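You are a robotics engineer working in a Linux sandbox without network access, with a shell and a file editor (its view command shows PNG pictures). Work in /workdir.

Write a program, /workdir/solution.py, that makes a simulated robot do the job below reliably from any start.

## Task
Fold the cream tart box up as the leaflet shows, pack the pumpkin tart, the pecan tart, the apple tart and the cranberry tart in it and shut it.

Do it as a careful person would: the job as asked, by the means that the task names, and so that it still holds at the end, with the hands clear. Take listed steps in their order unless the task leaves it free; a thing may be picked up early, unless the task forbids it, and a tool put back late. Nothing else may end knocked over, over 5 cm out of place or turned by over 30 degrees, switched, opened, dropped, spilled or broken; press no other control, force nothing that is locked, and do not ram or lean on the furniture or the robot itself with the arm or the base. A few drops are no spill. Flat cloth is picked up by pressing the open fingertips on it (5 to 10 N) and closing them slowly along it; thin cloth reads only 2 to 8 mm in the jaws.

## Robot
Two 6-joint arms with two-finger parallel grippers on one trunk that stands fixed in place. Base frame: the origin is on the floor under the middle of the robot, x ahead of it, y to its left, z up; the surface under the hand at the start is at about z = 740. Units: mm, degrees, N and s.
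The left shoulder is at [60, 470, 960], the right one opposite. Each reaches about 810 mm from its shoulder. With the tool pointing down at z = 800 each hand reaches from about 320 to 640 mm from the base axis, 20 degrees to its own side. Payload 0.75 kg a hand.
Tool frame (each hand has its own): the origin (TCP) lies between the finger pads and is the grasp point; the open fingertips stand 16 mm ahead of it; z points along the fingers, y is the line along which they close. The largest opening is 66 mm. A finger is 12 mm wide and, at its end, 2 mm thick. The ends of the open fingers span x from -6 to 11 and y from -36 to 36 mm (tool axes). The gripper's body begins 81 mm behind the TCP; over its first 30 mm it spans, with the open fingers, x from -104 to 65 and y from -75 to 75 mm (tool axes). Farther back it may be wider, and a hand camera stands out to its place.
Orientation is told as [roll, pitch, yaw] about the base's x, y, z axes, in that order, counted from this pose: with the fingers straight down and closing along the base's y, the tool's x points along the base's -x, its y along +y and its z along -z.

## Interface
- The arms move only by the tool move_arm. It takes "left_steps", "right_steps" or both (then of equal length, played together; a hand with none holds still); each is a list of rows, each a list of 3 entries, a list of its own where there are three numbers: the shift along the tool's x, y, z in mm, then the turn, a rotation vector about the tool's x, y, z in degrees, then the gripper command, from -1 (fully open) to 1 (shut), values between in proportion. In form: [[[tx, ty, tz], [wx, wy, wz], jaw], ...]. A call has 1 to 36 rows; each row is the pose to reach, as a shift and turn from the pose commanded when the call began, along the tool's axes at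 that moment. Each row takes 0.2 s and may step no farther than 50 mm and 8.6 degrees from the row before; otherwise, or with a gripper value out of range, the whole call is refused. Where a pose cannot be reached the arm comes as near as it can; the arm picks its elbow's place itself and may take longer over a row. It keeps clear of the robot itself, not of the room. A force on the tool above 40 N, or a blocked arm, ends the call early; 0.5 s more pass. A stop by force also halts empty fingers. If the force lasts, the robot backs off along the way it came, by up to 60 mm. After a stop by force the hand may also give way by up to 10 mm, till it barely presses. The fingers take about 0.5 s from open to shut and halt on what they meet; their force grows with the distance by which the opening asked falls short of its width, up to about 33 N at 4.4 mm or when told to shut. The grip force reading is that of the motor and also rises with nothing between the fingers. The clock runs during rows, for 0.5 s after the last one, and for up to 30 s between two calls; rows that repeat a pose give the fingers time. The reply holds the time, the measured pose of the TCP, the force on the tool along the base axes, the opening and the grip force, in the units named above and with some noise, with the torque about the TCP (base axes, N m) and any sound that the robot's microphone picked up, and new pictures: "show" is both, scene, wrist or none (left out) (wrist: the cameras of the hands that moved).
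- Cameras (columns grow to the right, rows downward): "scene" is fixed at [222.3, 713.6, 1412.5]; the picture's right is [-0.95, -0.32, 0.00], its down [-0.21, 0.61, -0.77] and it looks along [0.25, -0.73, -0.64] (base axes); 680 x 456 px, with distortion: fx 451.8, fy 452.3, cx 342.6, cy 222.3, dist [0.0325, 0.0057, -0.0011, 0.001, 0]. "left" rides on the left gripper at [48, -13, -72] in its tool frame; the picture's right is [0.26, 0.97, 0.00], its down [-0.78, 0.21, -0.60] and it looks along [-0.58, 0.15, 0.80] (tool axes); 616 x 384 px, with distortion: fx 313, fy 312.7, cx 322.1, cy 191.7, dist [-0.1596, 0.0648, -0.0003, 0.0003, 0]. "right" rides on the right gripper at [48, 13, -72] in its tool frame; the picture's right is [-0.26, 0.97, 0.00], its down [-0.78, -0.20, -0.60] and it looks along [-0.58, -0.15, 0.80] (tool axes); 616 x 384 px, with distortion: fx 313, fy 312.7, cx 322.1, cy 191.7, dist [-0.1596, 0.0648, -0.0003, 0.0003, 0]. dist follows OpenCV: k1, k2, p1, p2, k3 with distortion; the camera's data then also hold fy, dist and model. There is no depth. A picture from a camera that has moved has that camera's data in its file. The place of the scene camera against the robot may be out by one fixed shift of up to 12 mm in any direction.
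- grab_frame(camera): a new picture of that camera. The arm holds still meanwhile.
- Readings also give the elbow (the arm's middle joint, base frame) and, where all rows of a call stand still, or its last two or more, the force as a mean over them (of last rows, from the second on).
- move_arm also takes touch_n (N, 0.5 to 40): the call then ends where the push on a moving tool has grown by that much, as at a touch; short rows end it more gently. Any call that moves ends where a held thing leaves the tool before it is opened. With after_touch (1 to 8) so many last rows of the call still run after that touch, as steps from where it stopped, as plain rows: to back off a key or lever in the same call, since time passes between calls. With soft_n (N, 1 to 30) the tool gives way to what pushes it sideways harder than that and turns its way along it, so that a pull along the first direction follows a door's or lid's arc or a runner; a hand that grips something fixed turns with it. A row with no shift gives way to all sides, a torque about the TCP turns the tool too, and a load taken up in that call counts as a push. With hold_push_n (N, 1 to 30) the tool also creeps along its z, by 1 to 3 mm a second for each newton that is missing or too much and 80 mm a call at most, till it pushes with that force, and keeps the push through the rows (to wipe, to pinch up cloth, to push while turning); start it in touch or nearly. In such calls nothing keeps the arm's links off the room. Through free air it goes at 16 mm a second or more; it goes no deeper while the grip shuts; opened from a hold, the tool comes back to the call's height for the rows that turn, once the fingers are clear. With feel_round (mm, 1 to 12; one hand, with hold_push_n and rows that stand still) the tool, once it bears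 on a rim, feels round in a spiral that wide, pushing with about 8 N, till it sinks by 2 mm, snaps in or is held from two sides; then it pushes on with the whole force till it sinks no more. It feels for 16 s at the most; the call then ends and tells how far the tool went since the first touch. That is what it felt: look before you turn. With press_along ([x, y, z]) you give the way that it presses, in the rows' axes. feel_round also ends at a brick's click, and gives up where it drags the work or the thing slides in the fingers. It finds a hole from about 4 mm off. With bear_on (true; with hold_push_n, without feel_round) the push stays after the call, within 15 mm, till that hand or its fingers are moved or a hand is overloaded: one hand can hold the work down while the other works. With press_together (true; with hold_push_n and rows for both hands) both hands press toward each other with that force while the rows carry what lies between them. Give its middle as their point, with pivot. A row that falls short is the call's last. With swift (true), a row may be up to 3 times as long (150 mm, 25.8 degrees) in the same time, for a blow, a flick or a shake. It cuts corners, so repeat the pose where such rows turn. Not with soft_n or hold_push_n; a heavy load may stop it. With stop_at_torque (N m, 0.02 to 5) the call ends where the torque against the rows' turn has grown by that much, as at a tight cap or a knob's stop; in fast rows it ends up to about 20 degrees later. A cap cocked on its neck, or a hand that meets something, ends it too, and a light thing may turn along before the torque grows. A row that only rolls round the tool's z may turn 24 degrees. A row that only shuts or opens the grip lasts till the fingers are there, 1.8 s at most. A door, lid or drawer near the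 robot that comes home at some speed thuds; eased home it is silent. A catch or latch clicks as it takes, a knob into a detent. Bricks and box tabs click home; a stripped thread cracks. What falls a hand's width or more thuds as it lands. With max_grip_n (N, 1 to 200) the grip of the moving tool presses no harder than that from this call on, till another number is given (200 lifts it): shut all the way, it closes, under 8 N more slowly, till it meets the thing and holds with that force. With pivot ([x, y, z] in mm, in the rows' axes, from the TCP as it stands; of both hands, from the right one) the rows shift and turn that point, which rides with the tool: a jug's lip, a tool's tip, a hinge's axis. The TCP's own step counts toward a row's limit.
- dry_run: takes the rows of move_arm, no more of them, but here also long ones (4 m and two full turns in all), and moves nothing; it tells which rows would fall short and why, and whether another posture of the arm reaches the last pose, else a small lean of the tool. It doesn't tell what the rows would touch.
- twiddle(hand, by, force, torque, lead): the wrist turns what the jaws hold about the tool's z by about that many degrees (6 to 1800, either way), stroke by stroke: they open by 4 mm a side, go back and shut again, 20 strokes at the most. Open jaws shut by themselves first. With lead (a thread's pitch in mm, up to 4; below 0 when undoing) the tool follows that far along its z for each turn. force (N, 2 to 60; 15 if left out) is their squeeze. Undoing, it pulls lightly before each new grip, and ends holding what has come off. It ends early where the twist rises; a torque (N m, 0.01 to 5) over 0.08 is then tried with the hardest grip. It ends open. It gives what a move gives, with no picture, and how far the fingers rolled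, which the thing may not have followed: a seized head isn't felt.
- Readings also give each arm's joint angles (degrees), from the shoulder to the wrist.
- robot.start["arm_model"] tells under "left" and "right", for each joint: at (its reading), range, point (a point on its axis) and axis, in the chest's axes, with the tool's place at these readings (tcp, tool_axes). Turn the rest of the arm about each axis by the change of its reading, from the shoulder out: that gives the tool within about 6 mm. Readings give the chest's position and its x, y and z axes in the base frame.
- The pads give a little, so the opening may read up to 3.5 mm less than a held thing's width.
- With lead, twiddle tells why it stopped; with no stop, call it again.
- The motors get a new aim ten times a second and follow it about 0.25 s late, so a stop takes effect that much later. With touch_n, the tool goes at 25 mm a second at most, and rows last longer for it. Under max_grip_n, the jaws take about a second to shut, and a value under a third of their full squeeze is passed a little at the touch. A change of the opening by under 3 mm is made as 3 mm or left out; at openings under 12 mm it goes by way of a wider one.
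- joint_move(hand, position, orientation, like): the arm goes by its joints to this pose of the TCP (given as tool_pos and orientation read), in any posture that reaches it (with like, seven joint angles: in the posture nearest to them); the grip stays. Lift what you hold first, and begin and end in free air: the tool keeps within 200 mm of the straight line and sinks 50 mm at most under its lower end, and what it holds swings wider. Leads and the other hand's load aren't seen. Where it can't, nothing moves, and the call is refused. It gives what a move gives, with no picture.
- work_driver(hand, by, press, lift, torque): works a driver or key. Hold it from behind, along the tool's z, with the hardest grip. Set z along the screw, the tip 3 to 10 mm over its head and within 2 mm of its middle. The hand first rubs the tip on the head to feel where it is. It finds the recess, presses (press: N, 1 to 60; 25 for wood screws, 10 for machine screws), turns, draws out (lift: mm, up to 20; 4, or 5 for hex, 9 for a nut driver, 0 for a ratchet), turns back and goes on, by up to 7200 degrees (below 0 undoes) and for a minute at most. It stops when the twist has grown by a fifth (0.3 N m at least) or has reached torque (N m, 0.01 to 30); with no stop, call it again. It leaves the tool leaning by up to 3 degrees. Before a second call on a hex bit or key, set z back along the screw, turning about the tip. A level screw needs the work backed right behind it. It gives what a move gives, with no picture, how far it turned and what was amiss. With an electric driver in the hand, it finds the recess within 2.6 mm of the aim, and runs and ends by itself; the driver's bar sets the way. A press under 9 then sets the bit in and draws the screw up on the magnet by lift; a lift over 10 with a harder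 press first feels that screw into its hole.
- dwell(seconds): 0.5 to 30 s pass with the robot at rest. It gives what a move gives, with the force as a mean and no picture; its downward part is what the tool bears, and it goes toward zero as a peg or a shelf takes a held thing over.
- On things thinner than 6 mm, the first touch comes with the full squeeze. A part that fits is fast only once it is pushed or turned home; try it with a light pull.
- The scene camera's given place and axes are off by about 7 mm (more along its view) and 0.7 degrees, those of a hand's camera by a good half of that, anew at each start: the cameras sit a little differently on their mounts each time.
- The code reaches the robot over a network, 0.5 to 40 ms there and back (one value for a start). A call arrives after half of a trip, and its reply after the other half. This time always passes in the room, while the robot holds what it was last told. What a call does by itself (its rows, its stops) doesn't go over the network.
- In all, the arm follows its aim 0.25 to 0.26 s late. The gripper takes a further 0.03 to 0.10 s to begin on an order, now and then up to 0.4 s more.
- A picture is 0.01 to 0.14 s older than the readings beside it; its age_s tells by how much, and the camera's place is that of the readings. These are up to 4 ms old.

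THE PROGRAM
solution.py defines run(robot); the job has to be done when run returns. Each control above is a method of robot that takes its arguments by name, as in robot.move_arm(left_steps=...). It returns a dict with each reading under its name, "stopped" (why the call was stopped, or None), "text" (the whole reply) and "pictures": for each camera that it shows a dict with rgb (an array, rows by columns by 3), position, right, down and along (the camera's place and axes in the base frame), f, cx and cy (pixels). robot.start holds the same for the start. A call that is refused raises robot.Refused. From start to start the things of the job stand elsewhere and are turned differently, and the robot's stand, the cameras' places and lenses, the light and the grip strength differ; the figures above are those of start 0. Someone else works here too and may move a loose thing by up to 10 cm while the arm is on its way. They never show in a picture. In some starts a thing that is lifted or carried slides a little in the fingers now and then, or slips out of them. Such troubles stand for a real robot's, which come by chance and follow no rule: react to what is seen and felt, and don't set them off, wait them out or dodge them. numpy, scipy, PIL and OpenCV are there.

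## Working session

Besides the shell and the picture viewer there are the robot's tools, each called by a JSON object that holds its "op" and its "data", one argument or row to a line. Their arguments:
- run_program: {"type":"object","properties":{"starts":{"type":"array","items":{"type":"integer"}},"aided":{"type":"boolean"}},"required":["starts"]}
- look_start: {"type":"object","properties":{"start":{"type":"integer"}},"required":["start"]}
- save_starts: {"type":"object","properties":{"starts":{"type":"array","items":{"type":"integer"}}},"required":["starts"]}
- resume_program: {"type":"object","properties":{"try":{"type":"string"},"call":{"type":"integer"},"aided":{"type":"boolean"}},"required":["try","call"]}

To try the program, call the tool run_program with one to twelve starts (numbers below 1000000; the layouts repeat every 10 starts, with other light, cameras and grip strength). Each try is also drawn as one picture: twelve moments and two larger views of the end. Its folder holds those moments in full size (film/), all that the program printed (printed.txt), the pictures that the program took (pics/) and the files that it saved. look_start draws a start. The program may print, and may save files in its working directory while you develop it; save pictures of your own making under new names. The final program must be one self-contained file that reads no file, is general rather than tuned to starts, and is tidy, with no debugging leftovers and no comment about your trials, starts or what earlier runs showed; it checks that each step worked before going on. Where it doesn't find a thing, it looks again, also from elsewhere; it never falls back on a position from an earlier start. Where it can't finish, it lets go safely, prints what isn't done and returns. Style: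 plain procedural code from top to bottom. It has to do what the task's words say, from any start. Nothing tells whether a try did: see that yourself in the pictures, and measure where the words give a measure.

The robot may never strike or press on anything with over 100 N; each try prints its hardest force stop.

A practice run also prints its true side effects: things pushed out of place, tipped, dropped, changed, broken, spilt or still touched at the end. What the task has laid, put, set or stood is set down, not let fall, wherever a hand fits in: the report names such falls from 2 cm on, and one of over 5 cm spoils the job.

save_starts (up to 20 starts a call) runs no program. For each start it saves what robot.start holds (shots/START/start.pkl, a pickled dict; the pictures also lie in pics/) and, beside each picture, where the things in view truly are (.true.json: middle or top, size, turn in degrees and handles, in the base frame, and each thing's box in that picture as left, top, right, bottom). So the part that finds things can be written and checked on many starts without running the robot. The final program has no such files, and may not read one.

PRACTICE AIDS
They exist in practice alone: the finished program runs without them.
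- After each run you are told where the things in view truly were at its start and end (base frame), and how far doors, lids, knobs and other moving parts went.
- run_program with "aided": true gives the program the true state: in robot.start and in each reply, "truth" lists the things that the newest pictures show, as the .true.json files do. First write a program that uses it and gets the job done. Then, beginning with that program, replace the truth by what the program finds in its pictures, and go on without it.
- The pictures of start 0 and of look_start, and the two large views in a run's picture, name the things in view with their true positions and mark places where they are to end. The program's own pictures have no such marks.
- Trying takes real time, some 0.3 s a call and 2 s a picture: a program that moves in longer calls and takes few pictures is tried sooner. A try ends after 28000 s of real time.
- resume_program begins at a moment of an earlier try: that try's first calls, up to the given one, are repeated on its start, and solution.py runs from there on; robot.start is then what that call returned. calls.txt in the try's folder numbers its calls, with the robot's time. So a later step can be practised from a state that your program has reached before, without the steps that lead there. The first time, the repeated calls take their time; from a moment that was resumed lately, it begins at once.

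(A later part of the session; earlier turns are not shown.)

```bash
cd /workdir && wc -l src/* && cat go.sh build.sh && cat src/tail_dev.py 2>/dev/null || cat tail_dev.py
```

```text
   404 src/a_arm.py
    74 src/b_box.py
   264 src/c_see.py
   399 src/d_find.py
   245 src/e_plan.py
   323 src/f_steps.py
   230 src/g_pack.py
   123 src/h_shut.py
   122 src/i_place.py
   137 src/j_steps.py
    34 src/z_run.py
  2355 total
#!/bin/bash
# go.sh [STOP]
cd /workdir; sed -e "s/^STOP=.*/STOP=${1:-None}/" tail_dev.py > v/tail.py
./build.sh v/tail.py; python -c "import solution"
#!/bin/bash
# build.sh [dev tail file]
cd /workdir; cat src/[a-z]_*.py > main.py; cp main.py solution.py
if [ -n "$1" ]; then cat $1 >> solution.py; fi

import sys, time, glob; sys.path.insert(0,'/workdir')
import dev
TRIES=4
STOP=None
OVERRIDE=False
TRACE=()
AB=lambda n:''.join(w[0] for w in n.split()).upper()
def true_state():
    T=job.robot.things; b=T.get('cream tart box')
    if not b: return None,{}
    p=np.array([*b['centre'][:2],b['yaw']],float); g0,g1=job.gauge
    p=np.r_[(turn(Z,g1[2]-g0[2])@((p-g0)*[1,1,0]))[:2]+g1[:2],p[2]+g1[2]-g0[2]]
    return p,{n:T['cream tart box '+n]['now'] for n in HINGES if 'cream tart box '+n in T}
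def compare(label):
    if not hasattr(job,'gauge'): return
    p,A=true_state()
    if p is None: print('  ',label,job.pose,' '.join(f'{AB(n)} {job.angles[n]:.0f}' for n in HINGES if abs(job.angles[n])>1.5)); return
    bad=[n for n in A if abs(A[n]-job.angles[n])>(4 if n not in ('wall top','inner wall') else 12)]
    print('  ',label,job.pose,'err',job.pose-p,' '.join(f"{AB(n)} {job.angles[n]:.0f}/{A.get(n,np.nan):.0f}"+'!'*(n in bad) for n in HINGES if n in bad or abs(job.angles[n]-job.shown.get(n,0))>2.5),'n',job.robot.n)
    job.shown=dict(job.angles)
    return p,A,bad
_look=look
def look(ranges=None,wide=False):
    tag=job.robot.tag; job.robot.tag='look'; job.asked=(ranges,wide); job.robot.mark('look'); failed=False
    try: views=_look(ranges,wide)
    except Trouble as e:
        job.fails=getattr(job,'fails',0)+1
        if not OVERRIDE or not job.robot.things or (job.fails==1 and sys._getframe(1).f_code.co_name=='check'): print('   look failed'); job.robot.tag=tag; raise
        print('   LOOK FAILED',e); views=[]; failed=True
    job.fails=0; r=compare(f'look {len(views)}'); job.robot.tag=tag
    if OVERRIDE and r:
        p,A,bad=r
        if failed or np.abs(job.pose-p).max()>7: print('   OVERRIDE pose'); job.pose=p
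        for n in bad:
            if failed or abs(A[n]-job.angles[n])>10: print('   OVERRIDE',n); job.angles[n]=A[n]
    return views
_drag=drag
def drag(path): print('   drag',path[0],path[-1],'n',job.robot.n); _drag(path)
_carry=carry
def carry(path): print('   carry',path[0],path[-1],'n',job.robot.n); _carry(path)
_choose=choose
def choose(plan):
    c=_choose(plan); print('   hand',c.hand,'cost %.1f clear %.0f'%(c.cost,c.clear),'posture',c.posture,'n',job.robot.n); return c
_tarts=look_for_tarts
def look_for_tarts(kinds):
    tag=job.robot.tag; job.robot.tag='tarts'; job.asked=kinds; job.robot.mark('tarts')
    try: _tarts(kinds)
    finally:
        job.robot.tag=tag; T=job.robot.things
        print('   tarts',*[f"{k} {in_frame(job.pose,job.tarts[k])[:2]}"+(f" err {job.tarts[k]-T[k+' tart']['centre']}" if k+' tart' in T else '') for k in kinds if k in job.tarts],'n',job.robot.n)
_wait=wait
def wait(seconds):
    _wait(seconds)
    if seconds>=2 and job.robot.things: peek()
def peek(label='hold'):
    tag=job.robot.tag; job.robot.tag='peek'; job.robot.grab_frame(camera='scene'); job.robot.tag=tag; p,A=true_state()
    if p is not None: print('     ',label,p-job.pose,' '.join(f'{AB(n)} {A[n]:.0f}' for n in A if abs(A[n]-job.angles[n])>4),'n',job.robot.n)
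_go=go
def go(hand,way,**o):
    if job.robot.tag not in TRACE or (hand==job.holder and job.robot.tag!='s22') or sys._getframe(1).f_code.co_name not in ('roll_front','shut'): return _go(hand,way,**o)
    for pt in way:
        _go(hand,[pt],**o); tag=job.robot.tag; job.robot.tag='peek'; job.robot.grab_frame(camera='scene')
        if tag=='s22': job.robot.grab_frame(camera=OTHER[hand])
        job.robot.tag=tag; p,A=true_state()
        Q,t=frame(p if p is not None else job.pose); P,R=measured(hand); w=opening(hand)
        tips=sorted([((P+R@fingertip(w,s)-t)@Q)[1:] for s in (1,-1)],key=lambda v:v[0]); want=sorted([(pt[0]+pt[1]@fingertip(pt[2],s))[1:] for s in (1,-1)],key=lambda v:v[0])
        print('     ',hand[0],'tips',*[np.round(v).astype(int) for v in tips],'want',*[np.round(v).astype(int) for v in want],'F',*[np.round(job.reply[h+'_force']@Q)[1:].astype(int) for h in (hand,OTHER[hand])],
              'box',np.round((p-job.pose)@Q) if p is not None else '',' '.join(f'{AB(n)} {A[n]:.0f}' for n in (LID+WINGS+BACK_EARS if tag=='s22' else FRONT+SIDES+FRONT_EARS) if n in A),job.robot.n)
_held=held_up
def held_up(hand,height):
    r=_held(hand,height); print('      held up',np.round(measured(hand)[0]-arm[hand].p),r)
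    if height<5:
        job.low=getattr(job,'low',0)+1
        if job.variant==1 and job.low==2: print('      FAKE JAM'); return True
    return r
_attempt=attempt
def attempt(steps):
    print('  >',steps[0].words,'top',steps[0].top); _attempt(steps)
_check=check
def check(step,finished):
    _check(step,finished); job.tries=len(step.tried) if step.act is not pack else 0
    if job.tries>=TRIES and not step.done(): raise Trouble('too many tries')
_lock=lock_front
def lock_front(hand):
    if job.robot.things: peek('rolled')
    c=job.clicks; r=_lock(hand); print('      clicks',job.clicks-c,'n',job.robot.n); return r
def trial(robot):
    if robot.start['time_s']>1:
        d,first=dev.find_mark(robot.start); job.angles=dict.fromkeys(PANELS,0.); steps=list_steps()[int(d['tag'][4:]):]
        dev.restore(globals(),first); dev.restore(globals(),d); job.robot,job.reply=robot,robot.start
        robot.things={**d['things'],**robot.things}; robot.n=d['n']; robot.mark('surveyed')
    else:
        begin(robot); steps=list_steps(); survey([job.first_views['scene']]); job.shown={}
        b=robot.things.get('cream tart box'); job.gauge=(np.array([*b['centre'][:2],b['yaw']],float) if b else job.pose.copy(),job.pose.copy())
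        look_for_tarts(list(FILLINGS)); allot_slots(); robot.mark('surveyed')
        job.variant=int(abs(robot.start['left_tool_pos'][0])*10)%2; print('variant',job.variant)
        last=steps[-1]; d0=last.done; last.done=lambda: bool(last.tried) and d0()
    try:
        while steps:
            k=24-len(steps)
            if (STOP is not None and k>=STOP) or job.reply['time_s']>2500: return
            job.tries=0; robot.tag=f's{k}'; robot.mark(f'step{k}'); print(k,steps[0].words,'n',robot.n,'t %.0f'%job.reply['time_s'])
            carry_out(steps); steps.pop(0)
    except (Trouble,robot.Refused) as e: print('GIVING UP',e); retreat()
    else: print('DONE clicks',job.clicks)
    for h in HANDS: park(h)
run=dev.guarded(trial,globals())
```

```bash
cd /workdir && cat src/f_steps.py
```

```text
# ---------------------------------------------------------------- the folds

LEANS = (0, -12, 12, -24, 24, -36, 36)
FLIPS = (1, -1)


def family(name):
    return tuple(other for other in PANELS if name in lineage(other))


def free_edge(name):
    """How far a panel reaches out from its hinge."""
    panel = PANELS[name]
    return ((panel.outline - panel.hinge) @ panel.outward).max()


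def plan_pick(angles, name, _):
    """A panel that lies flat is nipped by its cut edge, with the other finger inside its hinge, and levered up."""
    box = shape(angles, {hinge: 0 for hinge in lineage(name)})
    hinge, choices = hinge_frame(box, name), []
    flat = [other for other, (R, _) in box.places.items() if R[2, 2] > 0.9]
    twists = (50, 44, 38) if name == 'inner wall' else (34,)
    for offset, twist, along, flip in itertools.product((0, -30, 30) if name in SIDES else (0,), twists, LEANS[:5], FLIPS):
        def at(out, width, force=NO_FORCE, offset=offset, along=along, flip=flip):
            R = astride(hinge, out, along, flip)
            inner = hinge[0] + offset * hinge[2] + (free_edge(name) - 30 - width / 2) * hinge[1] + CARD * Z
            return spot(standing(R, width, -flip, inner), R, width, box, flat, force)
        way = [raised(at(3, OPEN)), at(3, OPEN), at(-twist / 2, 58), at(-twist, 56), raised(at(-24, OPEN))]
        choices.append(option(abs(offset) / 20 + abs(along) / 3 + (twists[0] - twist) / 3, way, at=at, twist=twist, hinge=hinge))
    return task(choices)


def pick(chosen):
    hand, tilt, (_, outward, axis, _) = chosen.hand, 3.2, chosen.hinge
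    squeeze, inward = ((9, 4), (12, 4), (15, 7))[len(job.tried) % 3]
    get_ready(chosen)

    def lean(out, width, jaws=None, **options):
        p, R, *_ = chosen.at(out, width)
        go(hand, [(p, R, width if jaws is None else jaws, -28 * Z - inward * outward * (jaws == 0))], **options)

    p, R, *_ = chosen.at(tilt, OPEN)
    go(hand, [(p + 15 * Z, R, OPEN, NO_FORCE)], step=30)
    go(hand, [(p + 3 * Z, R, OPEN, NO_FORCE)], step=8)
    lean(tilt, OPEN, rest=1)
    while tilt > 0:
        torque = job.reply[hand + '_wrist_torque'] @ frame(job.pose)[0] @ axis
        if torque < -0.25:
            break
        tilt -= 0.3 + 0.8 * max(torque, 0)
        lean(tilt, OPEN)
    for twist in (13, chosen.twist):
        move(hand, [(None, None, 0)], max_grip_n=squeeze)
        width = opening(hand)
        lean(-twist, width, 0, degrees=3.5, rest=2)
        if twist == 13:
            lean(-8, width, 0, degrees=3)
            lean(-3, OPEN, degrees=3)
            lean(tilt, OPEN, degrees=3)
    if opening(hand) > width - 14:
        wait(2)
        lean(8 - twist, width, 0, degrees=4)
    move(hand, [(None, None, min(OPEN, width + 8), NO_FORCE)], max_grip_n=200, newtons=13)
    p, R, *_ = chosen.at(-24, OPEN)
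    go(hand, [(p + 10 * Z, R, OPEN, NO_FORCE)])
    lift_off(hand)


def fold_over(chosen, first, seconds, back, step=8):
    """Come down to the start, push the panel over, hold it there to set the crease, and let it spring back."""
    hand, way = chosen.hand, chosen.way
    get_ready(chosen)
    go(hand, [raised(way[1], 16)], step=30)
    go(hand, way[1:first], step=6, rest=1)
    go(hand, way[first:-1], step=step, rest=2)
    wait(seconds)
    go(hand, slack(way[-3:-3 - back:-1]), step=14, newtons=8)


def plan_side(angles, name, top):
    """The outer finger slides under the side and pushes it up and well over."""
    box, s, start = shape(angles), PANELS[name].outward[0], angles[name]
    hinge, choices = hinge_frame(box, name), []
    stages = [(0, 60), (0, 45), (22, 42), (35, 40), (50, 39), (65, 38)] if start < 40 else [(start - 20, 38), (start - 5, 38)]
    stages += [(angle, 38) for angle in (80, 95, 110, 122, 134, 143, 151) if start < angle < top - 2] + [(top, 38)]
    outs = (30, 22) if top > 120 else (8, 14)
    for y, out, along, flip in itertools.product((-40, 40), outs, LEANS, FLIPS):
        R, way = astride(hinge, out, along, flip), []
        for angle, reach in stages:
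            now, flat = shape(angles, {name: max(angle, start) if start < 40 else angle}), (s * (81.5 + reach), y)
            p = touching(now, name, flat, R, OPEN, flip) if angle else standing(R, OPEN, flip, np.array([*flat, 0.5]))
            push = np.interp(angle, [0, 50, 135, 143, 151, 160], [0, 5, 6.5, 10, 16, 20]) * (angle > start)
            way.append(spot(p, R, OPEN, now, family(name) + ('front wall', 'back wall'), push * now.places[name][0][:, 2]))
        choices.append(option(abs(along) / 6 + abs(outs[0] - out) / 2, [raised(way[0])] + way + [raised(way[len(way) // 2])]))
    return task(choices, [(s * x, t * y) for x, y in ((10, 45), (-15, 50), (-35, 55)) for t in (1, -1)])


def fold_side(chosen):
    fold_over(chosen, 3, 8, 7)
    lift_off(chosen.hand)


def stand_side(chosen):
    fold_over(chosen, 3, 1, 2)
    lift_off(chosen.hand)


def plan_ear(angles, name, top):
    """The outer finger sweeps the ear round, in front of the floor and on toward the side."""
    panel, box, start = PANELS[name], shape(angles), angles[name]
    s, t, hinge, choices = np.sign(panel.hinge[0]), panel.outward[1], hinge_frame(box, panel.parent), []
    for lean, tilt, yaw, flip in itertools.product((28, 20, 12, 4, 36), (8, 0, -8, -16), (0, 20), FLIPS):
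        R, way = turn(-t * X, lean) @ turn(Z, yaw * s * t) @ astride(hinge, tilt, 0, flip), []
        for angle in (start, *np.linspace(start + 5, top, 9)):
            now = shape(angles, {name: angle, panel.parent: max(angles[panel.parent], 82 * (0 < angle < 110))})
            push, width = np.clip(angle / 35, 0, 2.5) * (angle > start) * now.places[name][0][:, 2], np.interp(angle, [0, 60], [54, 34])
            p = touching(now, name, (s * 103, t * 124), R, width, flip) + 16 * flip * R[:, 1] * (angle == start)
            way.append(spot(p, R, width, now, (name, 'front wall', 'back wall'), push))
        choices.append(option(abs(lean - 28) / 4 + (8 - tilt) / 2 + yaw / 20, [raised(way[0])] + way + [raised(way[5])]))
    return task(choices, [(s * x, t * y) for x, y in ((20, -20), (0, -35), (-25, -40), (-30, 0))])


def fold_ear(chosen):
    fold_over(chosen, 2, 3, 4, step=10)
    lift_off(chosen.hand)


TABS = 2
FRONT_HOLDS = ((0, 15), (0, 35), (-25, 30), (25, 30))


def plan_raise(angles, *_):
    """A finger slides under the inner wall and raises the whole front.

    It lets go, pushes again close above the wall top and draws that narrow strip over, so that it takes its crease.
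    """
    hinge, (Q, t), choices = hinge_frame(shape(angles), 'front wall'), shape(angles).places['inner wall'], []
    edge = t + Q @ [0, -187.2, -CARD]
    # hinge angles, the fingertip's distance from the inner wall's hinge (at first from where its edge touches), push inward and down, opening
    stages = [(None, 25, 0, 0, 30), (None, 0, 0, 0, 30), ((7, 10, 14), 35, 1, -1, 30), ((22, 14, 16), 33, 2, -1, 30),
              ((42, 16, 16), 32, 3, -1, 36), ((62, 16, 16), 32, 3, 0, 44), ((80, 16, 16), 32, 3, 0, 52),
              ((50, 16, 16), 32, 0, 0, 60), ((18, 20, 24), 32, 0, 0, 60), ((18, 20, 24), 13, 0, 0, 60),
              ((43, 15, 18), 13, 1, -1, 60), ((65, 18, 18), 13, 3, 0, 60), ((82, 22, 20), 13, 5, 1, 60), ((91, 30, 22), 13, 8, 4, 60),
              ((92, 50, 22), 13, 8, 9, 60), ((92, 72, 22), 13, 6, 13, 60), ((75, 74, 22), 13, 1, 13, 60), ((58, 80, 22), 13, -1, 13, 60),
              ((42, 90, 22), 13, -1, 13, 60), ((27, 100, 22), 13, 0, 12, 60), ((12, 114, 22), 13, 0, 10, 60),
              ((28, 88, 18), 13, 0, 0, 60), ((34, 45, 18), 13, 0, 0, 60)]
    start = np.array([angles[name] for name in FRONT])
    if start.sum() > 50:        # the inner wall stands already
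        stages = [(tuple(start * [0.4, 0.8, 1]), 13, 0, 0, 60), (tuple(start), 13, 0, 0, 60)] + stages[10:]
    for out, along, flip in itertools.product((30, 22), LEANS[:5], FLIPS):
        R, way = astride(hinge, out, along, flip), []
        for bends, reach, inward, down, width in stages:
            now, flat = shape(angles, zip(FRONT, bends or ())), (0, -138.7 - reach)
            under = np.array([0, min(edge[1] + edge[2] / 2, -174) - reach, 0.5])
            p = touching(now, 'inner wall', flat, R, width, flip) if bends else standing(R, width, flip, under)
            way.append(spot(p, R, width, now, FRONT + FRONT_EARS, inward * Y - down * Z))
        choices.append(option(abs(along) / 6 + (30 - out) / 2, [raised(way[0], HOVER + 40 * (start.sum() > 50))] + way + [raised(way[-1], 130)]))
    return task(choices, FRONT_HOLDS)


def raise_front(chosen):
    hand, way = chosen.hand, chosen.way
    get_ready(chosen)
    go(hand, [raised(way[1], 16)], step=30)
    go(hand, way[1:3], step=6, rest=1)
    go(hand, way[3:-3], step=7, rest=2)
    wait(4)
    go(hand, way[-3:-1], step=8, newtons=8)
    lift_off(hand, 130)


def plan_roll(angles, *_):
    """The outer finger stands the front wall up and backs it; the inner one rolls the inner wall over the ears and down.

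    That finger first presses the narrow wall top down. Then it slides toward the free edge, so that its drag keeps that strip over.
    """
    hinge, choices = hinge_frame(shape(angles), 'front wall'), []
    middle, outward = hinge[:2]
    walls = [*np.linspace(min(angles['front wall'], 50), 89, 4), 89]
    # the bend above the wall, lean, the fingertip's distance from the inner wall's hinge, push inward and down
    stages = [(112, 26, 22, 2, 7), (120, 21, 29, 1, 5), (133, 15, 32, -1, 5), (147, 8, 34, -1, 5), (163, 2, 36, -1, 4)]
    for along, flip in itertools.product(LEANS, FLIPS):
        way = []
        for wall, out, width, inward in zip(walls, (14, 22, 33, 44, 44), [OPEN] * 4 + [48], (0, 2.5, 4, 4.5, 4.5)):
            R, now = astride(hinge, out, along, flip), shape(angles, {'front wall': wall})
            way.append(spot(touching(now, 'front wall', (0, -122), R, width, flip), R, width, now, FRONT + FRONT_EARS, -inward * outward))
        way.insert(0, spot(way[0][0] + 12 * outward, *way[0][1:3], *way[0][4:]))
        for height, down in ((45, 0), (36, 15)):
            p = touching(now, 'front wall', (0, -81.5 - height), R, 23, flip)
            way.append(spot(p, R, 23, now, FRONT + FRONT_EARS, -4.5 * outward - down * Z))
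        for bent, out, reach, inward, down in stages:
            top, flat = min(bent - 22, 95), (0, -138.7 - reach)
            R, now = astride(hinge, out, along, flip), shape(angles, zip(FRONT, (88, top, bent - top)))
            Q, t = now.places['inner wall']
            width = np.clip(((middle - t - Q @ [*flat, -CARD]) @ outward + 3.5) / abs(R[:, 1] @ outward), 12, OPEN)
            way.append(spot(touching(now, 'inner wall', flat, R, width, -flip), R, width, now, FRONT + FRONT_EARS, -inward * outward - down * Z))
        p = way[-1][0]
        rocked = [spot(p + (R - Q) @ fingertip(width, flip), Q, width, now, FRONT + FRONT_EARS) for Q in turn(hinge[2], [-15, 8]) @ R]
        choices.append(option(abs(along) / 6, [raised(way[0], 130)] + way + rocked + [raised(way[-1])]))
    return task(choices, FRONT_HOLDS)


def lock_front(hand):
    """With the doubled wall in the jaws, rock it about the outer fingertip until the tabs click into the floor."""
    grip(hand, 0, rest=2, max_grip_n=200)
    _, outward, axis, _ = (frame(job.pose)[0] @ v for v in hinge_frame(shape(job.angles), 'front wall'))
    p, R = measured(hand)
    side = np.sign(R[:, 1] @ outward)
    pivot = p + R @ fingertip(opening(hand), side)
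    arm[hand].p, arm[hand].R, arm[hand].force = p, R, NO_FORCE
    # each change of the squeeze has the fingers close up anew
    for newtons, out in ((33, 5), (30, 10), (33, 14), (30, 7), (33, 0), (30, -8), (20, 0), (19, 7), (20, 0)):
        Q = turn(axis, -out) @ R
        move(hand, [(pivot - Q @ fingertip(opening(hand), side), Q)], degrees=2, rest=1, max_grip_n=newtons)
        if job.clicks >= TABS:
            break
    move(hand, [(pivot - R @ fingertip(opening(hand), side), R)], degrees=2, max_grip_n=200)
    grip(hand, 35, rest=2)


def roll_front(chosen):
    hand, way = chosen.hand, chosen.way
    get_ready(chosen)
    go(hand, way[1:2], step=15)
    go(hand, way[2:6], step=6, degrees=3)
    for _ in range(3):
        go(hand, way[6:8], step=6, degrees=3, rest=1)
        go(hand, way[8:9], step=3, newtons=4, rest=3)
        more = 0.0
        for p, R, width, force, *_ in way[9:-3]:
            go(hand, [(p, R, width, force - more * Z)], step=6, degrees=3)
            more = np.clip(more + 0.8 * (measured(hand)[0] - arm[hand].p)[2], 0, 9)
        lock_front(hand)
        if job.clicks >= TABS:
            break
    lift_off(hand, back=40)


def on_front_wall(box, along, flip, by=0, press=0):
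    """A waypoint at which a shut finger's flank bears on the top of the front wall."""
    R, finger = astride(hinge_frame(box, 'front wall'), 45, along, flip), finger_points(0, flip)
    flank = min(finger[finger[:, 2] == 4] @ R.T, key=lambda point: point[2])
    return spot([0, -73.8, 54.5] - flank + by, R, 0, box, FRONT, -press * Z)


def lid_holds(angles):
    """While the lid is worked on, the box is held by its floor, unless there are tarts on it."""
    if not job.packed:
        return (0, 10), (0, -20), (-25, -20), (25, -20)
    downs = [(along, on_front_wall(shape(angles), along, flip)) for along, flip in itertools.product(LEANS, FLIPS)]
    return [option(abs(along) / 6, [raised(down), down]) for along, down in downs]


def plan_lift(angles, *_):
    """A finger slides under the flap and swings the lid up until the back wall stands."""
    hinge, start, choices = hinge_frame(shape(angles), 'back wall'), [angles[name] for name in LID], []
    stages = [(None, 56, 1), (None, 33, 1), ((4, 0, 0), 26, 1), ((12, 1, 0), 22, 1), ((25, 4, 0), 20, 1), ((40, 7, 0), 20, 1),
              ((55, 12, 0), 22, 1), ((70, 18, 0), 24, 0.9), ((82, 26, 0), 24, 0.8), ((90, 34, 0), 24, 0.8)]
    for out, along, flip in itertools.product((45, 38), LEANS, FLIPS):
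        way = []
        for bends, reach, scale in stages:
            R, now, flat = astride(hinge, out * scale, along, flip), shape(angles, zip(LID, np.maximum(bends or 0, start))), (0, 286 + reach)
            p = touching(now, 'lid flap', flat, R, 40, flip) if bends else standing(R, 40, flip, np.array([*flat, np.clip(start[2] / 5 - 1, 0.5, 4)]))
            way.append(spot(p, R, 40, now, LID + WINGS))
        p, R, *rest = way[5]
        choices.append(option(abs(along) / 6 + (45 - out) / 2, [raised(way[0])] + way + [(p - 45 * R[:, 2], R, *rest)]))
    return task(choices, lid_holds(angles))


def lift_lid(chosen):
    fold_over(chosen, 3, 3, 4, step=14)
    go(chosen.hand, chosen.way[-1:])


def clamp_way(angles, name, stages, flat, pointing, flip, gape, touches):
    """The way of a hand that takes a panel by its faces and carries it through the stages."""
    way = []
    for back, width, changes in [(55, gape, stages[0]), (0, gape, stages[0])] + [(0, 0, s) for s in stages[1:]] + [(50, 25, stages[4])]:
        now = shape(angles, changes)
        Q, t = now.places[name]
        R = Q @ tool_axes(pointing, flip * Z)
        way.append(spot(t + Q @ [*flat, 0] - R @ [2.5, 0, 16 + back], R, width, now, touches))
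    return way


def plan_wing(angles, name, top):
    s, choices = PANELS[name].outward[0], []
    # the wing is let go well past upright, so that it springs back by itself and stays a little inward
    stages = [{name: angle} for angle in np.interp(range(9), (0, 4, 8), (angles[name], 108, top))]
    for stage in stages[4:]:
        stage['lid flap'] = -60     # the hand brushes the flap aside
    for (k, slant), flip in itertools.product(enumerate((34, 40, 28, 20)), FLIPS):
        way = clamp_way(angles, name, stages, (s * 110.7, 254), turn(Z, -s * slant) @ -Y, flip, 30, (name, 'lid', 'lid flap'))
        choices.append(option(3 * k, way))
    return task(choices, lid_holds(angles))


def plan_flap(angles, name, top):
    start, choices = np.array([angles[hinge] for hinge in LID]), []
    lid = 10 - max(0, angles['lid'] - 16)       # a lid that has taken a crease too early is bent back meanwhile
    for slant, flip, wall in itertools.product((0, 15, -15, 30, -30, 45, -45), FLIPS, (40, 25, 10)):
        stages = [dict(zip(LID, bends)) for bends in np.linspace(start, (wall, lid, top), 9)]
        way = clamp_way(angles, name, stages, (0, 306), turn(Z, slant) @ -Y, flip, 50, (name,))
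        choices.append(option(abs(slant) / 5 + (40 - wall) / 5, way))
    return task(choices, lid_holds(angles))


def clamp_fold(chosen):
    hand, way = chosen.hand, chosen.way
    get_ready(chosen)
    go(hand, way[:2], step=14)
    grip(hand, 0, rest=1)
    if opening(hand) < 0.8:
        grip(hand, way[0][2])
        go(hand, way[:1], step=14)
        raise Trouble('the fingers missed the card')
    go(hand, way[2:-1], step=12, rest=1)
    wait(5)
    go(hand, way[-3:4:-1], step=14, rest=2)
    grip(hand, 25)
    go(hand, way[-1:])
```

```bash
cd /workdir && cat src/e_plan.py src/b_box.py
```

```text
# ---------------------------------------------------------------- laying out a step in the box's frame

ENOUGH = 18.0               # room to spare beyond this counts no more
HOVER = 90.0                # height of the fingertips before and after a step


def shape(angles, changes=()):
    """The box with some hinges changed: where its panels are, and the blocks that they fill."""
    angles = {**angles, **dict(changes)}
    key = tuple(round(float(angles[name]), 1) for name in HINGES)
    if key not in job.cache:
        job.cache[key] = SimpleNamespace(angles=angles, places=folded(angles), blocks=dict(zip(PANELS, panel_blocks(angles))))
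    return job.cache[key]


def hinge_frame(box, name):
    """A hinge's middle, the way out across it, its axis and the normal of the panel that bears it."""
    panel = PANELS[name]
    R, t = box.places[panel.parent]
    return t + R @ panel.hinge, R @ panel.outward, R @ panel.axis, R[:, 2]


def astride(hinge, out, along, flip):
    """Axes of a hand that closes across a hinge and leans outward and along it; finger flip is the outer one."""
    _, outward, axis, normal = hinge
    return turn(axis, -out) @ turn(outward, along) @ tool_axes(-normal, flip * outward)


def standing(R, width, side, point):
    """The TCP's place when this fingertip stands on the point."""
    tips = finger_points(width, side)
    lowest = (tips[tips[:, 2] == 16] @ R[2]).min()
    return np.r_[(point - R @ fingertip(width, side))[:2], point[2] - lowest]


def touching(box, name, flat, R, width, side):
    """The TCP's place when this finger lies against a panel's outside, its tip over a point of the flat blank."""
    (Q, t), outline = box.places[name], PANELS[name].outline[:, :2]
    local = (finger_points(width, side) - fingertip(width, side)) @ R.T @ Q + [*flat, 0]
    over = ((local[:, :2] >= outline.min(0) - 0.5) & (local[:, :2] <= outline.max(0) + 0.5)).all(1)
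    return t + Q @ [*flat, -CARD - local[over, 2].max(initial=0)] - R @ fingertip(width, side)


def spot(p, R, width, box, touches=(), force=NO_FORCE):
    """A waypoint, with the box as it is then and the panels that the fingers may touch."""
    return p, R, width, force, box, touches


def raised(point, height=HOVER):
    p, R, width, _, box, touches = point
    return spot(p + Z * max(0, height - (p + 16 * R[:, 2])[2]), R, width, box, touches)


def slack(way):
    """The same waypoints without a push."""
    return [(p, R, width, NO_FORCE) for p, R, width, *_ in way]


def option(cost, way, **more):
    return SimpleNamespace(cost=cost, way=way, clear=None, **more)


def clearance(choice, things=()):
    """Room between the hand and the table and those parts of the box that it is not to touch."""
    if choice.clear is None:
        choice.clear = ENOUGH
        for p, R, width, _, box, touches in choice.way:
            body, fingers = HAND_POINTS @ R.T + p, finger_points(width)[::2] @ R.T + p
            apart = [b for name, b in box.blocks.items() if name not in touches and name != 'floor']
            choice.clear = min(choice.clear, body[:, 2].min(), distance(body, [*box.blocks.values(), *things]).min(),
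                               3 * distance(fingers, [*apart, *things]).min())
            if choice.clear < 0:
                break
    return choice.clear


def placed(way, pose=None):
    Q, t = frame(job.pose if pose is None else pose)
    return [(t + Q @ p, Q @ R, width, Q @ force) for p, R, width, force, *_ in way]


def go(hand, way, **options):
    move(hand, placed(way), **options)


def reach_room(hand, choices, poses, room, stride=1):
    """For each place of the box and each choice: the room to the arm's limits and to the things around."""
    keys = sorted({*range(0, len(choices[0].way), stride), 1, len(choices[0].way) - 2, len(choices[0].way) - 1})
    P, R, width = (np.array([[c.way[k][i] for k in keys] for c in choices]) for i in range(3))
    tips = P[:, :, None] + np.stack([16 * R[..., 2] + s * width[..., None] / 2 * R[..., 1] for s in (-1, 1)], 2)
    balls = np.concatenate([P[:, :, None] + HAND_BALLS[[0, 4, 7, 9, 10], :3] @ np.swapaxes(R, -1, -2), tips], 2)
    radii = np.r_[HAND_BALLS[[0, 4, 7, 9, 10], 3], 5, 5]
    rooms, postures = np.zeros((2, len(poses), len(choices)))
    for i, (Q, t) in enumerate(zip(*frame(poses))):
        q, free = inverse(hand, t + P @ Q.T, Q @ R)
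        free = np.where(np.abs(np.diff(q, axis=2)).max((2, 3), initial=0) > 110, -99, free.min(2)) - [[0], [1]]
        free, postures[i] = np.minimum(free.max(0), ENOUGH), np.minimum(free, ENOUGH - np.array([[0], [1]])).argmax(0)
        points = t + balls[free > 0] @ Q.T
        near = (distance(points, room) - radii).min((1, 2)) - 5
        borne = np.where(points[:, :, -2:, 2] < TABLE + 7, table_depth(points[:, :, -2:]), 99).min((1, 2))
        free[free > 0] = np.minimum(free[free > 0], np.minimum(near, borne))
        rooms[i] = free
    return rooms, postures.astype(int)


def swept(way):
    balls = [hand_balls(p, R, width) for p, R, width, *_ in way]
    return [np.concatenate(part) for part in zip(*balls)]


def hold_choices(spots, boxes):
    """Ways to press the shut fingers on the floor while the box goes through these shapes."""
    choices = []
    blocks = [b for box in boxes for name, b in box.blocks.items() if name != 'floor' and b[1][2] > 4]
    for (k, (x, y)), lean, roll in itertools.product(enumerate(spots), (12, 26, 40), (0, 90, 180, 270)):
        for heading in range(0, 360, 30):
            R = turn(Z, heading) @ turn(Y, lean) @ turn(Z, roll) @ DOWN
            down = spot(standing(R, 0, 0, np.array([x, y, 2 * CARD])), R, 0, boxes[0])
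            choices.append(option(1.5 * k + lean / 15, [raised(down), down]))
    middles, radii = (np.array(part) for part in zip(*[hand_balls(*c.way[1][:3]) for c in choices]))
    for choice, gap in zip(choices, (distance(middles, blocks) - radii).min(1)):
        choice.clear = min(2 * gap, ENOUGH)
    return [c for c in choices if c.clear > 0]


HOLDING = ((slice(None), slice(-1, None)), (slice(0, 1), slice(None)), (slice(-1, None), slice(None)))


def task(work, helps=(), hands=HANDS, things=(), together=HOLDING):
    """The choices for the working hand and for the one that helps, with the gaps between them.

    helps are choices or spots on the floor to hold; together pairs the parts of two ways that run at once.
    """
    work = [c for c in work if clearance(c, things) > 0]
    if not work:
        raise Trouble('the fingers have no room')
    boxes, gaps = list({id(point[4]): point[4] for point in work[0].way}.values()), 1e3
    if helps:
        helps = [c for c in (helps if hasattr(helps[0], 'way') else hold_choices(helps, boxes[::2] + boxes[-1:])) if clearance(c) > 0]
        if not helps:
            raise Trouble('the helping hand has no room')
        for mine, theirs in together:
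            middles, radii = zip(*[swept(c.way[theirs]) for c in helps])
            gaps = np.minimum(gaps, [ball_gap((np.array(middles), radii[0]), swept(c.way[mine])) for c in work])
    return SimpleNamespace(work=work, helps=helps, gaps=gaps, boxes=boxes, hands=hands)


def standing_room(boxes, poses, room):
    """Room between the box and the things around it, and how far it is from hanging over the table's edge."""
    Q, t = frame(poses)
    points = np.vstack([t0 + np.linspace(panel.outline, np.roll(panel.outline, -1, 0), 4, endpoint=False).reshape(-1, 3) @ R.T
                        for box in boxes for (R, t0), panel in zip(box.places.values(), PANELS.values())])
    _, kept = np.unique(np.round(points / 14), axis=0, return_index=True)
    return np.minimum(distance(t[:, None] + points[kept] @ np.swapaxes(Q, 1, 2), room).min(1), table_depth(t) - 65)


def rate(plan, poses, stride=1):
    """For each place of the box the score of each hand's choices: room to spare, less their cost."""
    scores = {}
    for hand in plan.hands:
        room, posture = reach_room(hand, plan.work, poses, job.room, stride)
        room = np.minimum(room, [c.clear for c in plan.work])
        score = np.where(room > 0, room - [c.cost for c in plan.work], -99)[..., None]
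        help_posture = None
        if plan.helps:
            live = (room > 0).any(1)
            helped, help_posture = np.zeros((2, len(poses), len(plan.helps)), int)
            if live.any():
                helped[live], help_posture[live] = reach_room(OTHER[hand], plan.helps, poses[live], job.room, stride)
            helped = np.minimum(helped, [c.clear for c in plan.helps]).astype(np.float32)
            pair = np.minimum(helped[:, None], (plan.gaps - 2).astype(np.float32))
            extra = np.where(pair > 0, (pair - ENOUGH) / 2 - np.float32([c.cost for c in plan.helps]), -99)
            score = score + (extra if stride == 1 else extra.max(2, keepdims=True))
        scores[hand] = (score, posture, help_posture)
    return scores


def joints_along(hand, way, posture):
    return inverse(hand, *(np.array(part) for part in list(zip(*placed(way)))[:2]))[0][posture]


def choose(plan):
    """The hand, its way and the helping hand's way that suit the box's present place best; ways that failed count less."""
    ranked = []
    for hand, (score, posture, help_posture) in rate(plan, job.pose[None]).items():
        for R in (R for by, R in job.tried if by == hand):
            score = score - [[4 * np.allclose(c.way[1][1], R, atol=0.05)] for c in plan.work]
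        for k in np.argsort(-score[0], axis=None)[:60]:
            i, j = np.unravel_index(k, score[0].shape)
            if score[0, i, j] > -40:
                ranked.append((score[0, i, j], hand, i, j, posture[0, i], plan.helps and help_posture[0, j]))
    for _, hand, i, j, posture, help_posture in sorted(ranked, key=lambda r: -r[0]):
        work, other = plan.work[i], OTHER[hand]
        chosen = SimpleNamespace(**vars(work), hand=hand, posture=posture, help=None, help_posture=help_posture)
        if not plan.helps:
            return chosen
        chosen.help = plan.helps[j].way
        mine = arm_balls(hand, joints_along(hand, work.way, posture), 0)
        theirs = arm_balls(other, joints_along(other, chosen.help, help_posture)[-1], 0)
        if min(ball_gap((mine[0][:, -5:], mine[1][-5:]), theirs).min(), ball_gap(mine, (theirs[0][-5:], theirs[1][-5:])).min()) > 10:
            return chosen
    raise Trouble('no hand reaches')


def hover(hand, way, posture):
    travel(hand, joints_along(hand, way[:1], posture)[0])


def get_ready(chosen):
    """Bring the working hand over its start and have the other one hold the box down."""
    hand, other = chosen.hand, OTHER[chosen.hand]
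    if chosen.help is None:
        park(other)
    hover(hand, chosen.way, chosen.posture)
    views = []
    if chosen.help:
        job.holder = hand
        hover(other, chosen.help, chosen.help_posture)
        job.holder = other
        views = glance(other)
        p, R, *_ = chosen.help[-1]
        go(other, [chosen.help[0], (p + 15 * Z, R, 0, NO_FORCE)], step=30)
        go(other, [(p + 2 * Z, R, 0, NO_FORCE), (p, R, 0, -25 * Z)], step=8, rest=1, newtons=7)
    glance(hand, views)
    grip(hand, chosen.way[0][2])


def lift_off(hand, height=HOVER, back=0.0):
    """Ease the push, draw the fingers back and raise them, leaning toward the shoulder if the arm is too short."""
    a = arm[hand]
    if a.force.any():
        move(hand, [(None, None, None, NO_FORCE)], newtons=13)
    p = a.p - back * a.R[:, 2]
    up = max(0, TABLE + height - (p + 16 * a.R[:, 2])[2] + abs(a.R[2, 1]) * a.width / 4)
    tops = [p + up * (Z + k * unit((SHOULDER[hand] - p) * [1, 1, 0])) for k in (0, 0.2, 0.4, 0.7, 1)]
    top = next((top for top in tops if nearest_joints(hand, top, a.R, a.q)[1] > 0), tops[0])
    move(hand, [(p,), (top,)], step=30)


def let_go():
    if job.holder:
        lift_off(job.holder)
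    job.holder = None


# ---------------------------------------------------------------- the box

SIDES = ('left side', 'right side')
FRONT = ('front wall', 'wall top', 'inner wall')
LID = ('back wall', 'lid', 'lid flap')
WINGS = ('left lid wing', 'right lid wing')
FRONT_EARS = ('left front ear', 'right front ear')
BACK_EARS = ('left back ear', 'right back ear')
CARD = 1.5                  # half the card's thickness


def cut_blank():
    """The panels of the flat blank: x runs across it, y toward the lid, from the middle of the floor."""
    panels = {}

    def add(name, parent, hinge, outward, outline):
        outline = np.array([(x, y, 0.0) for x, y in outline])
        if np.cross(outline, np.roll(outline, -1, 0))[:, 2].sum() < 0:
            outline = outline[::-1]
        panels[name] = SimpleNamespace(parent=parent, hinge=np.array([*hinge, 0.0]), outline=outline,
                                       outward=np.array([*outward, 0.0]), axis=np.cross([*outward, 0.0], Z))

    def both(half):
        return half + [(-x, y) for x, y in half[::-1]]

    add('floor', None, (0, 0), (0, 1), both([(81.5, -81.5), (81.5, 81.5)]))
    add('front wall', 'floor', (0, -81.5), (0, -1), both([(82.7, -81.5), (82.7, -132.5)]))
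    add('wall top', 'front wall', (0, -132.5), (0, -1), both([(78.5, -132.5), (78.5, -138.7)]))
    add('inner wall', 'wall top', (0, -138.7), (0, -1), both([(78.5, -138.7), (75.6, -187.2)]))
    add('back wall', 'floor', (0, 81.5), (0, 1), both([(81.4, 81.5), (81.4, 134)]))
    add('lid', 'back wall', (0, 134), (0, 1), both([(77.7, 134), (77.7, 286)]))
    add('lid flap', 'lid', (0, 286), (0, 1), both([(72.5, 286), (60.5, 328.9)]))
    side = ((81.5, -78), (132.2, -78), (132.2, 78), (81.5, 78))
    ear = ((84.5, 78), (130.3, 78), (130.3, 117.1), (120.3, 137.2), (84.5, 137.2))
    wing = ((77.7, 139.5), (85.8, 141.6), (94.9, 147.6), (106.3, 161.2), (119.8, 186.2), (119.9, 262.7), (77.7, 279.4))
    for s, name in ((-1, 'left'), (1, 'right')):
        add(f'{name} side', 'floor', (s * 81.5, 0), (s, 0), [(s * x, y) for x, y in side])
        for t, end in ((-1, 'front'), (1, 'back')):
            add(f'{name} {end} ear', f'{name} side', (s * 107, t * 78), (0, t), [(s * x, t * y) for x, y in ear])
        add(f'{name} lid wing', 'lid', (s * 77.7, 215), (s, 0), [(s * x, y) for x, y in wing])
    return panels


PANELS = cut_blank()


def folded(angles):
    """For each panel, the turn and shift that take it from the flat blank to its place in the box's frame."""
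    places = {'floor': (np.eye(3), CARD * Z)}
    for name, panel in list(PANELS.items())[1:]:
        R, t = places[panel.parent]
        Q = turn(panel.axis, angles[name])
        places[name] = (R @ Q, t + R @ (panel.hinge - Q @ panel.hinge))
    return places


def panel_blocks(angles, without=()):
    return [block(R, t, PANELS[name].outline.min(0) - CARD * Z, PANELS[name].outline.max(0) + CARD * Z)
            for name, (R, t) in folded(angles).items() if name not in without]


def frame(pose):
    """Axes and origin of a frame that stands on the table at (x, y, yaw)."""
    pose = np.asarray(pose, float)
    return turn(Z, pose[..., 2]), pose * [1, 1, 0] + TABLE * Z


def box_blocks():
    if job.pose is None:
        return []
    Q, t = frame(job.pose)
    return [(Q @ R, t + Q @ middle, half) for R, middle, half in panel_blocks(job.angles)]
```

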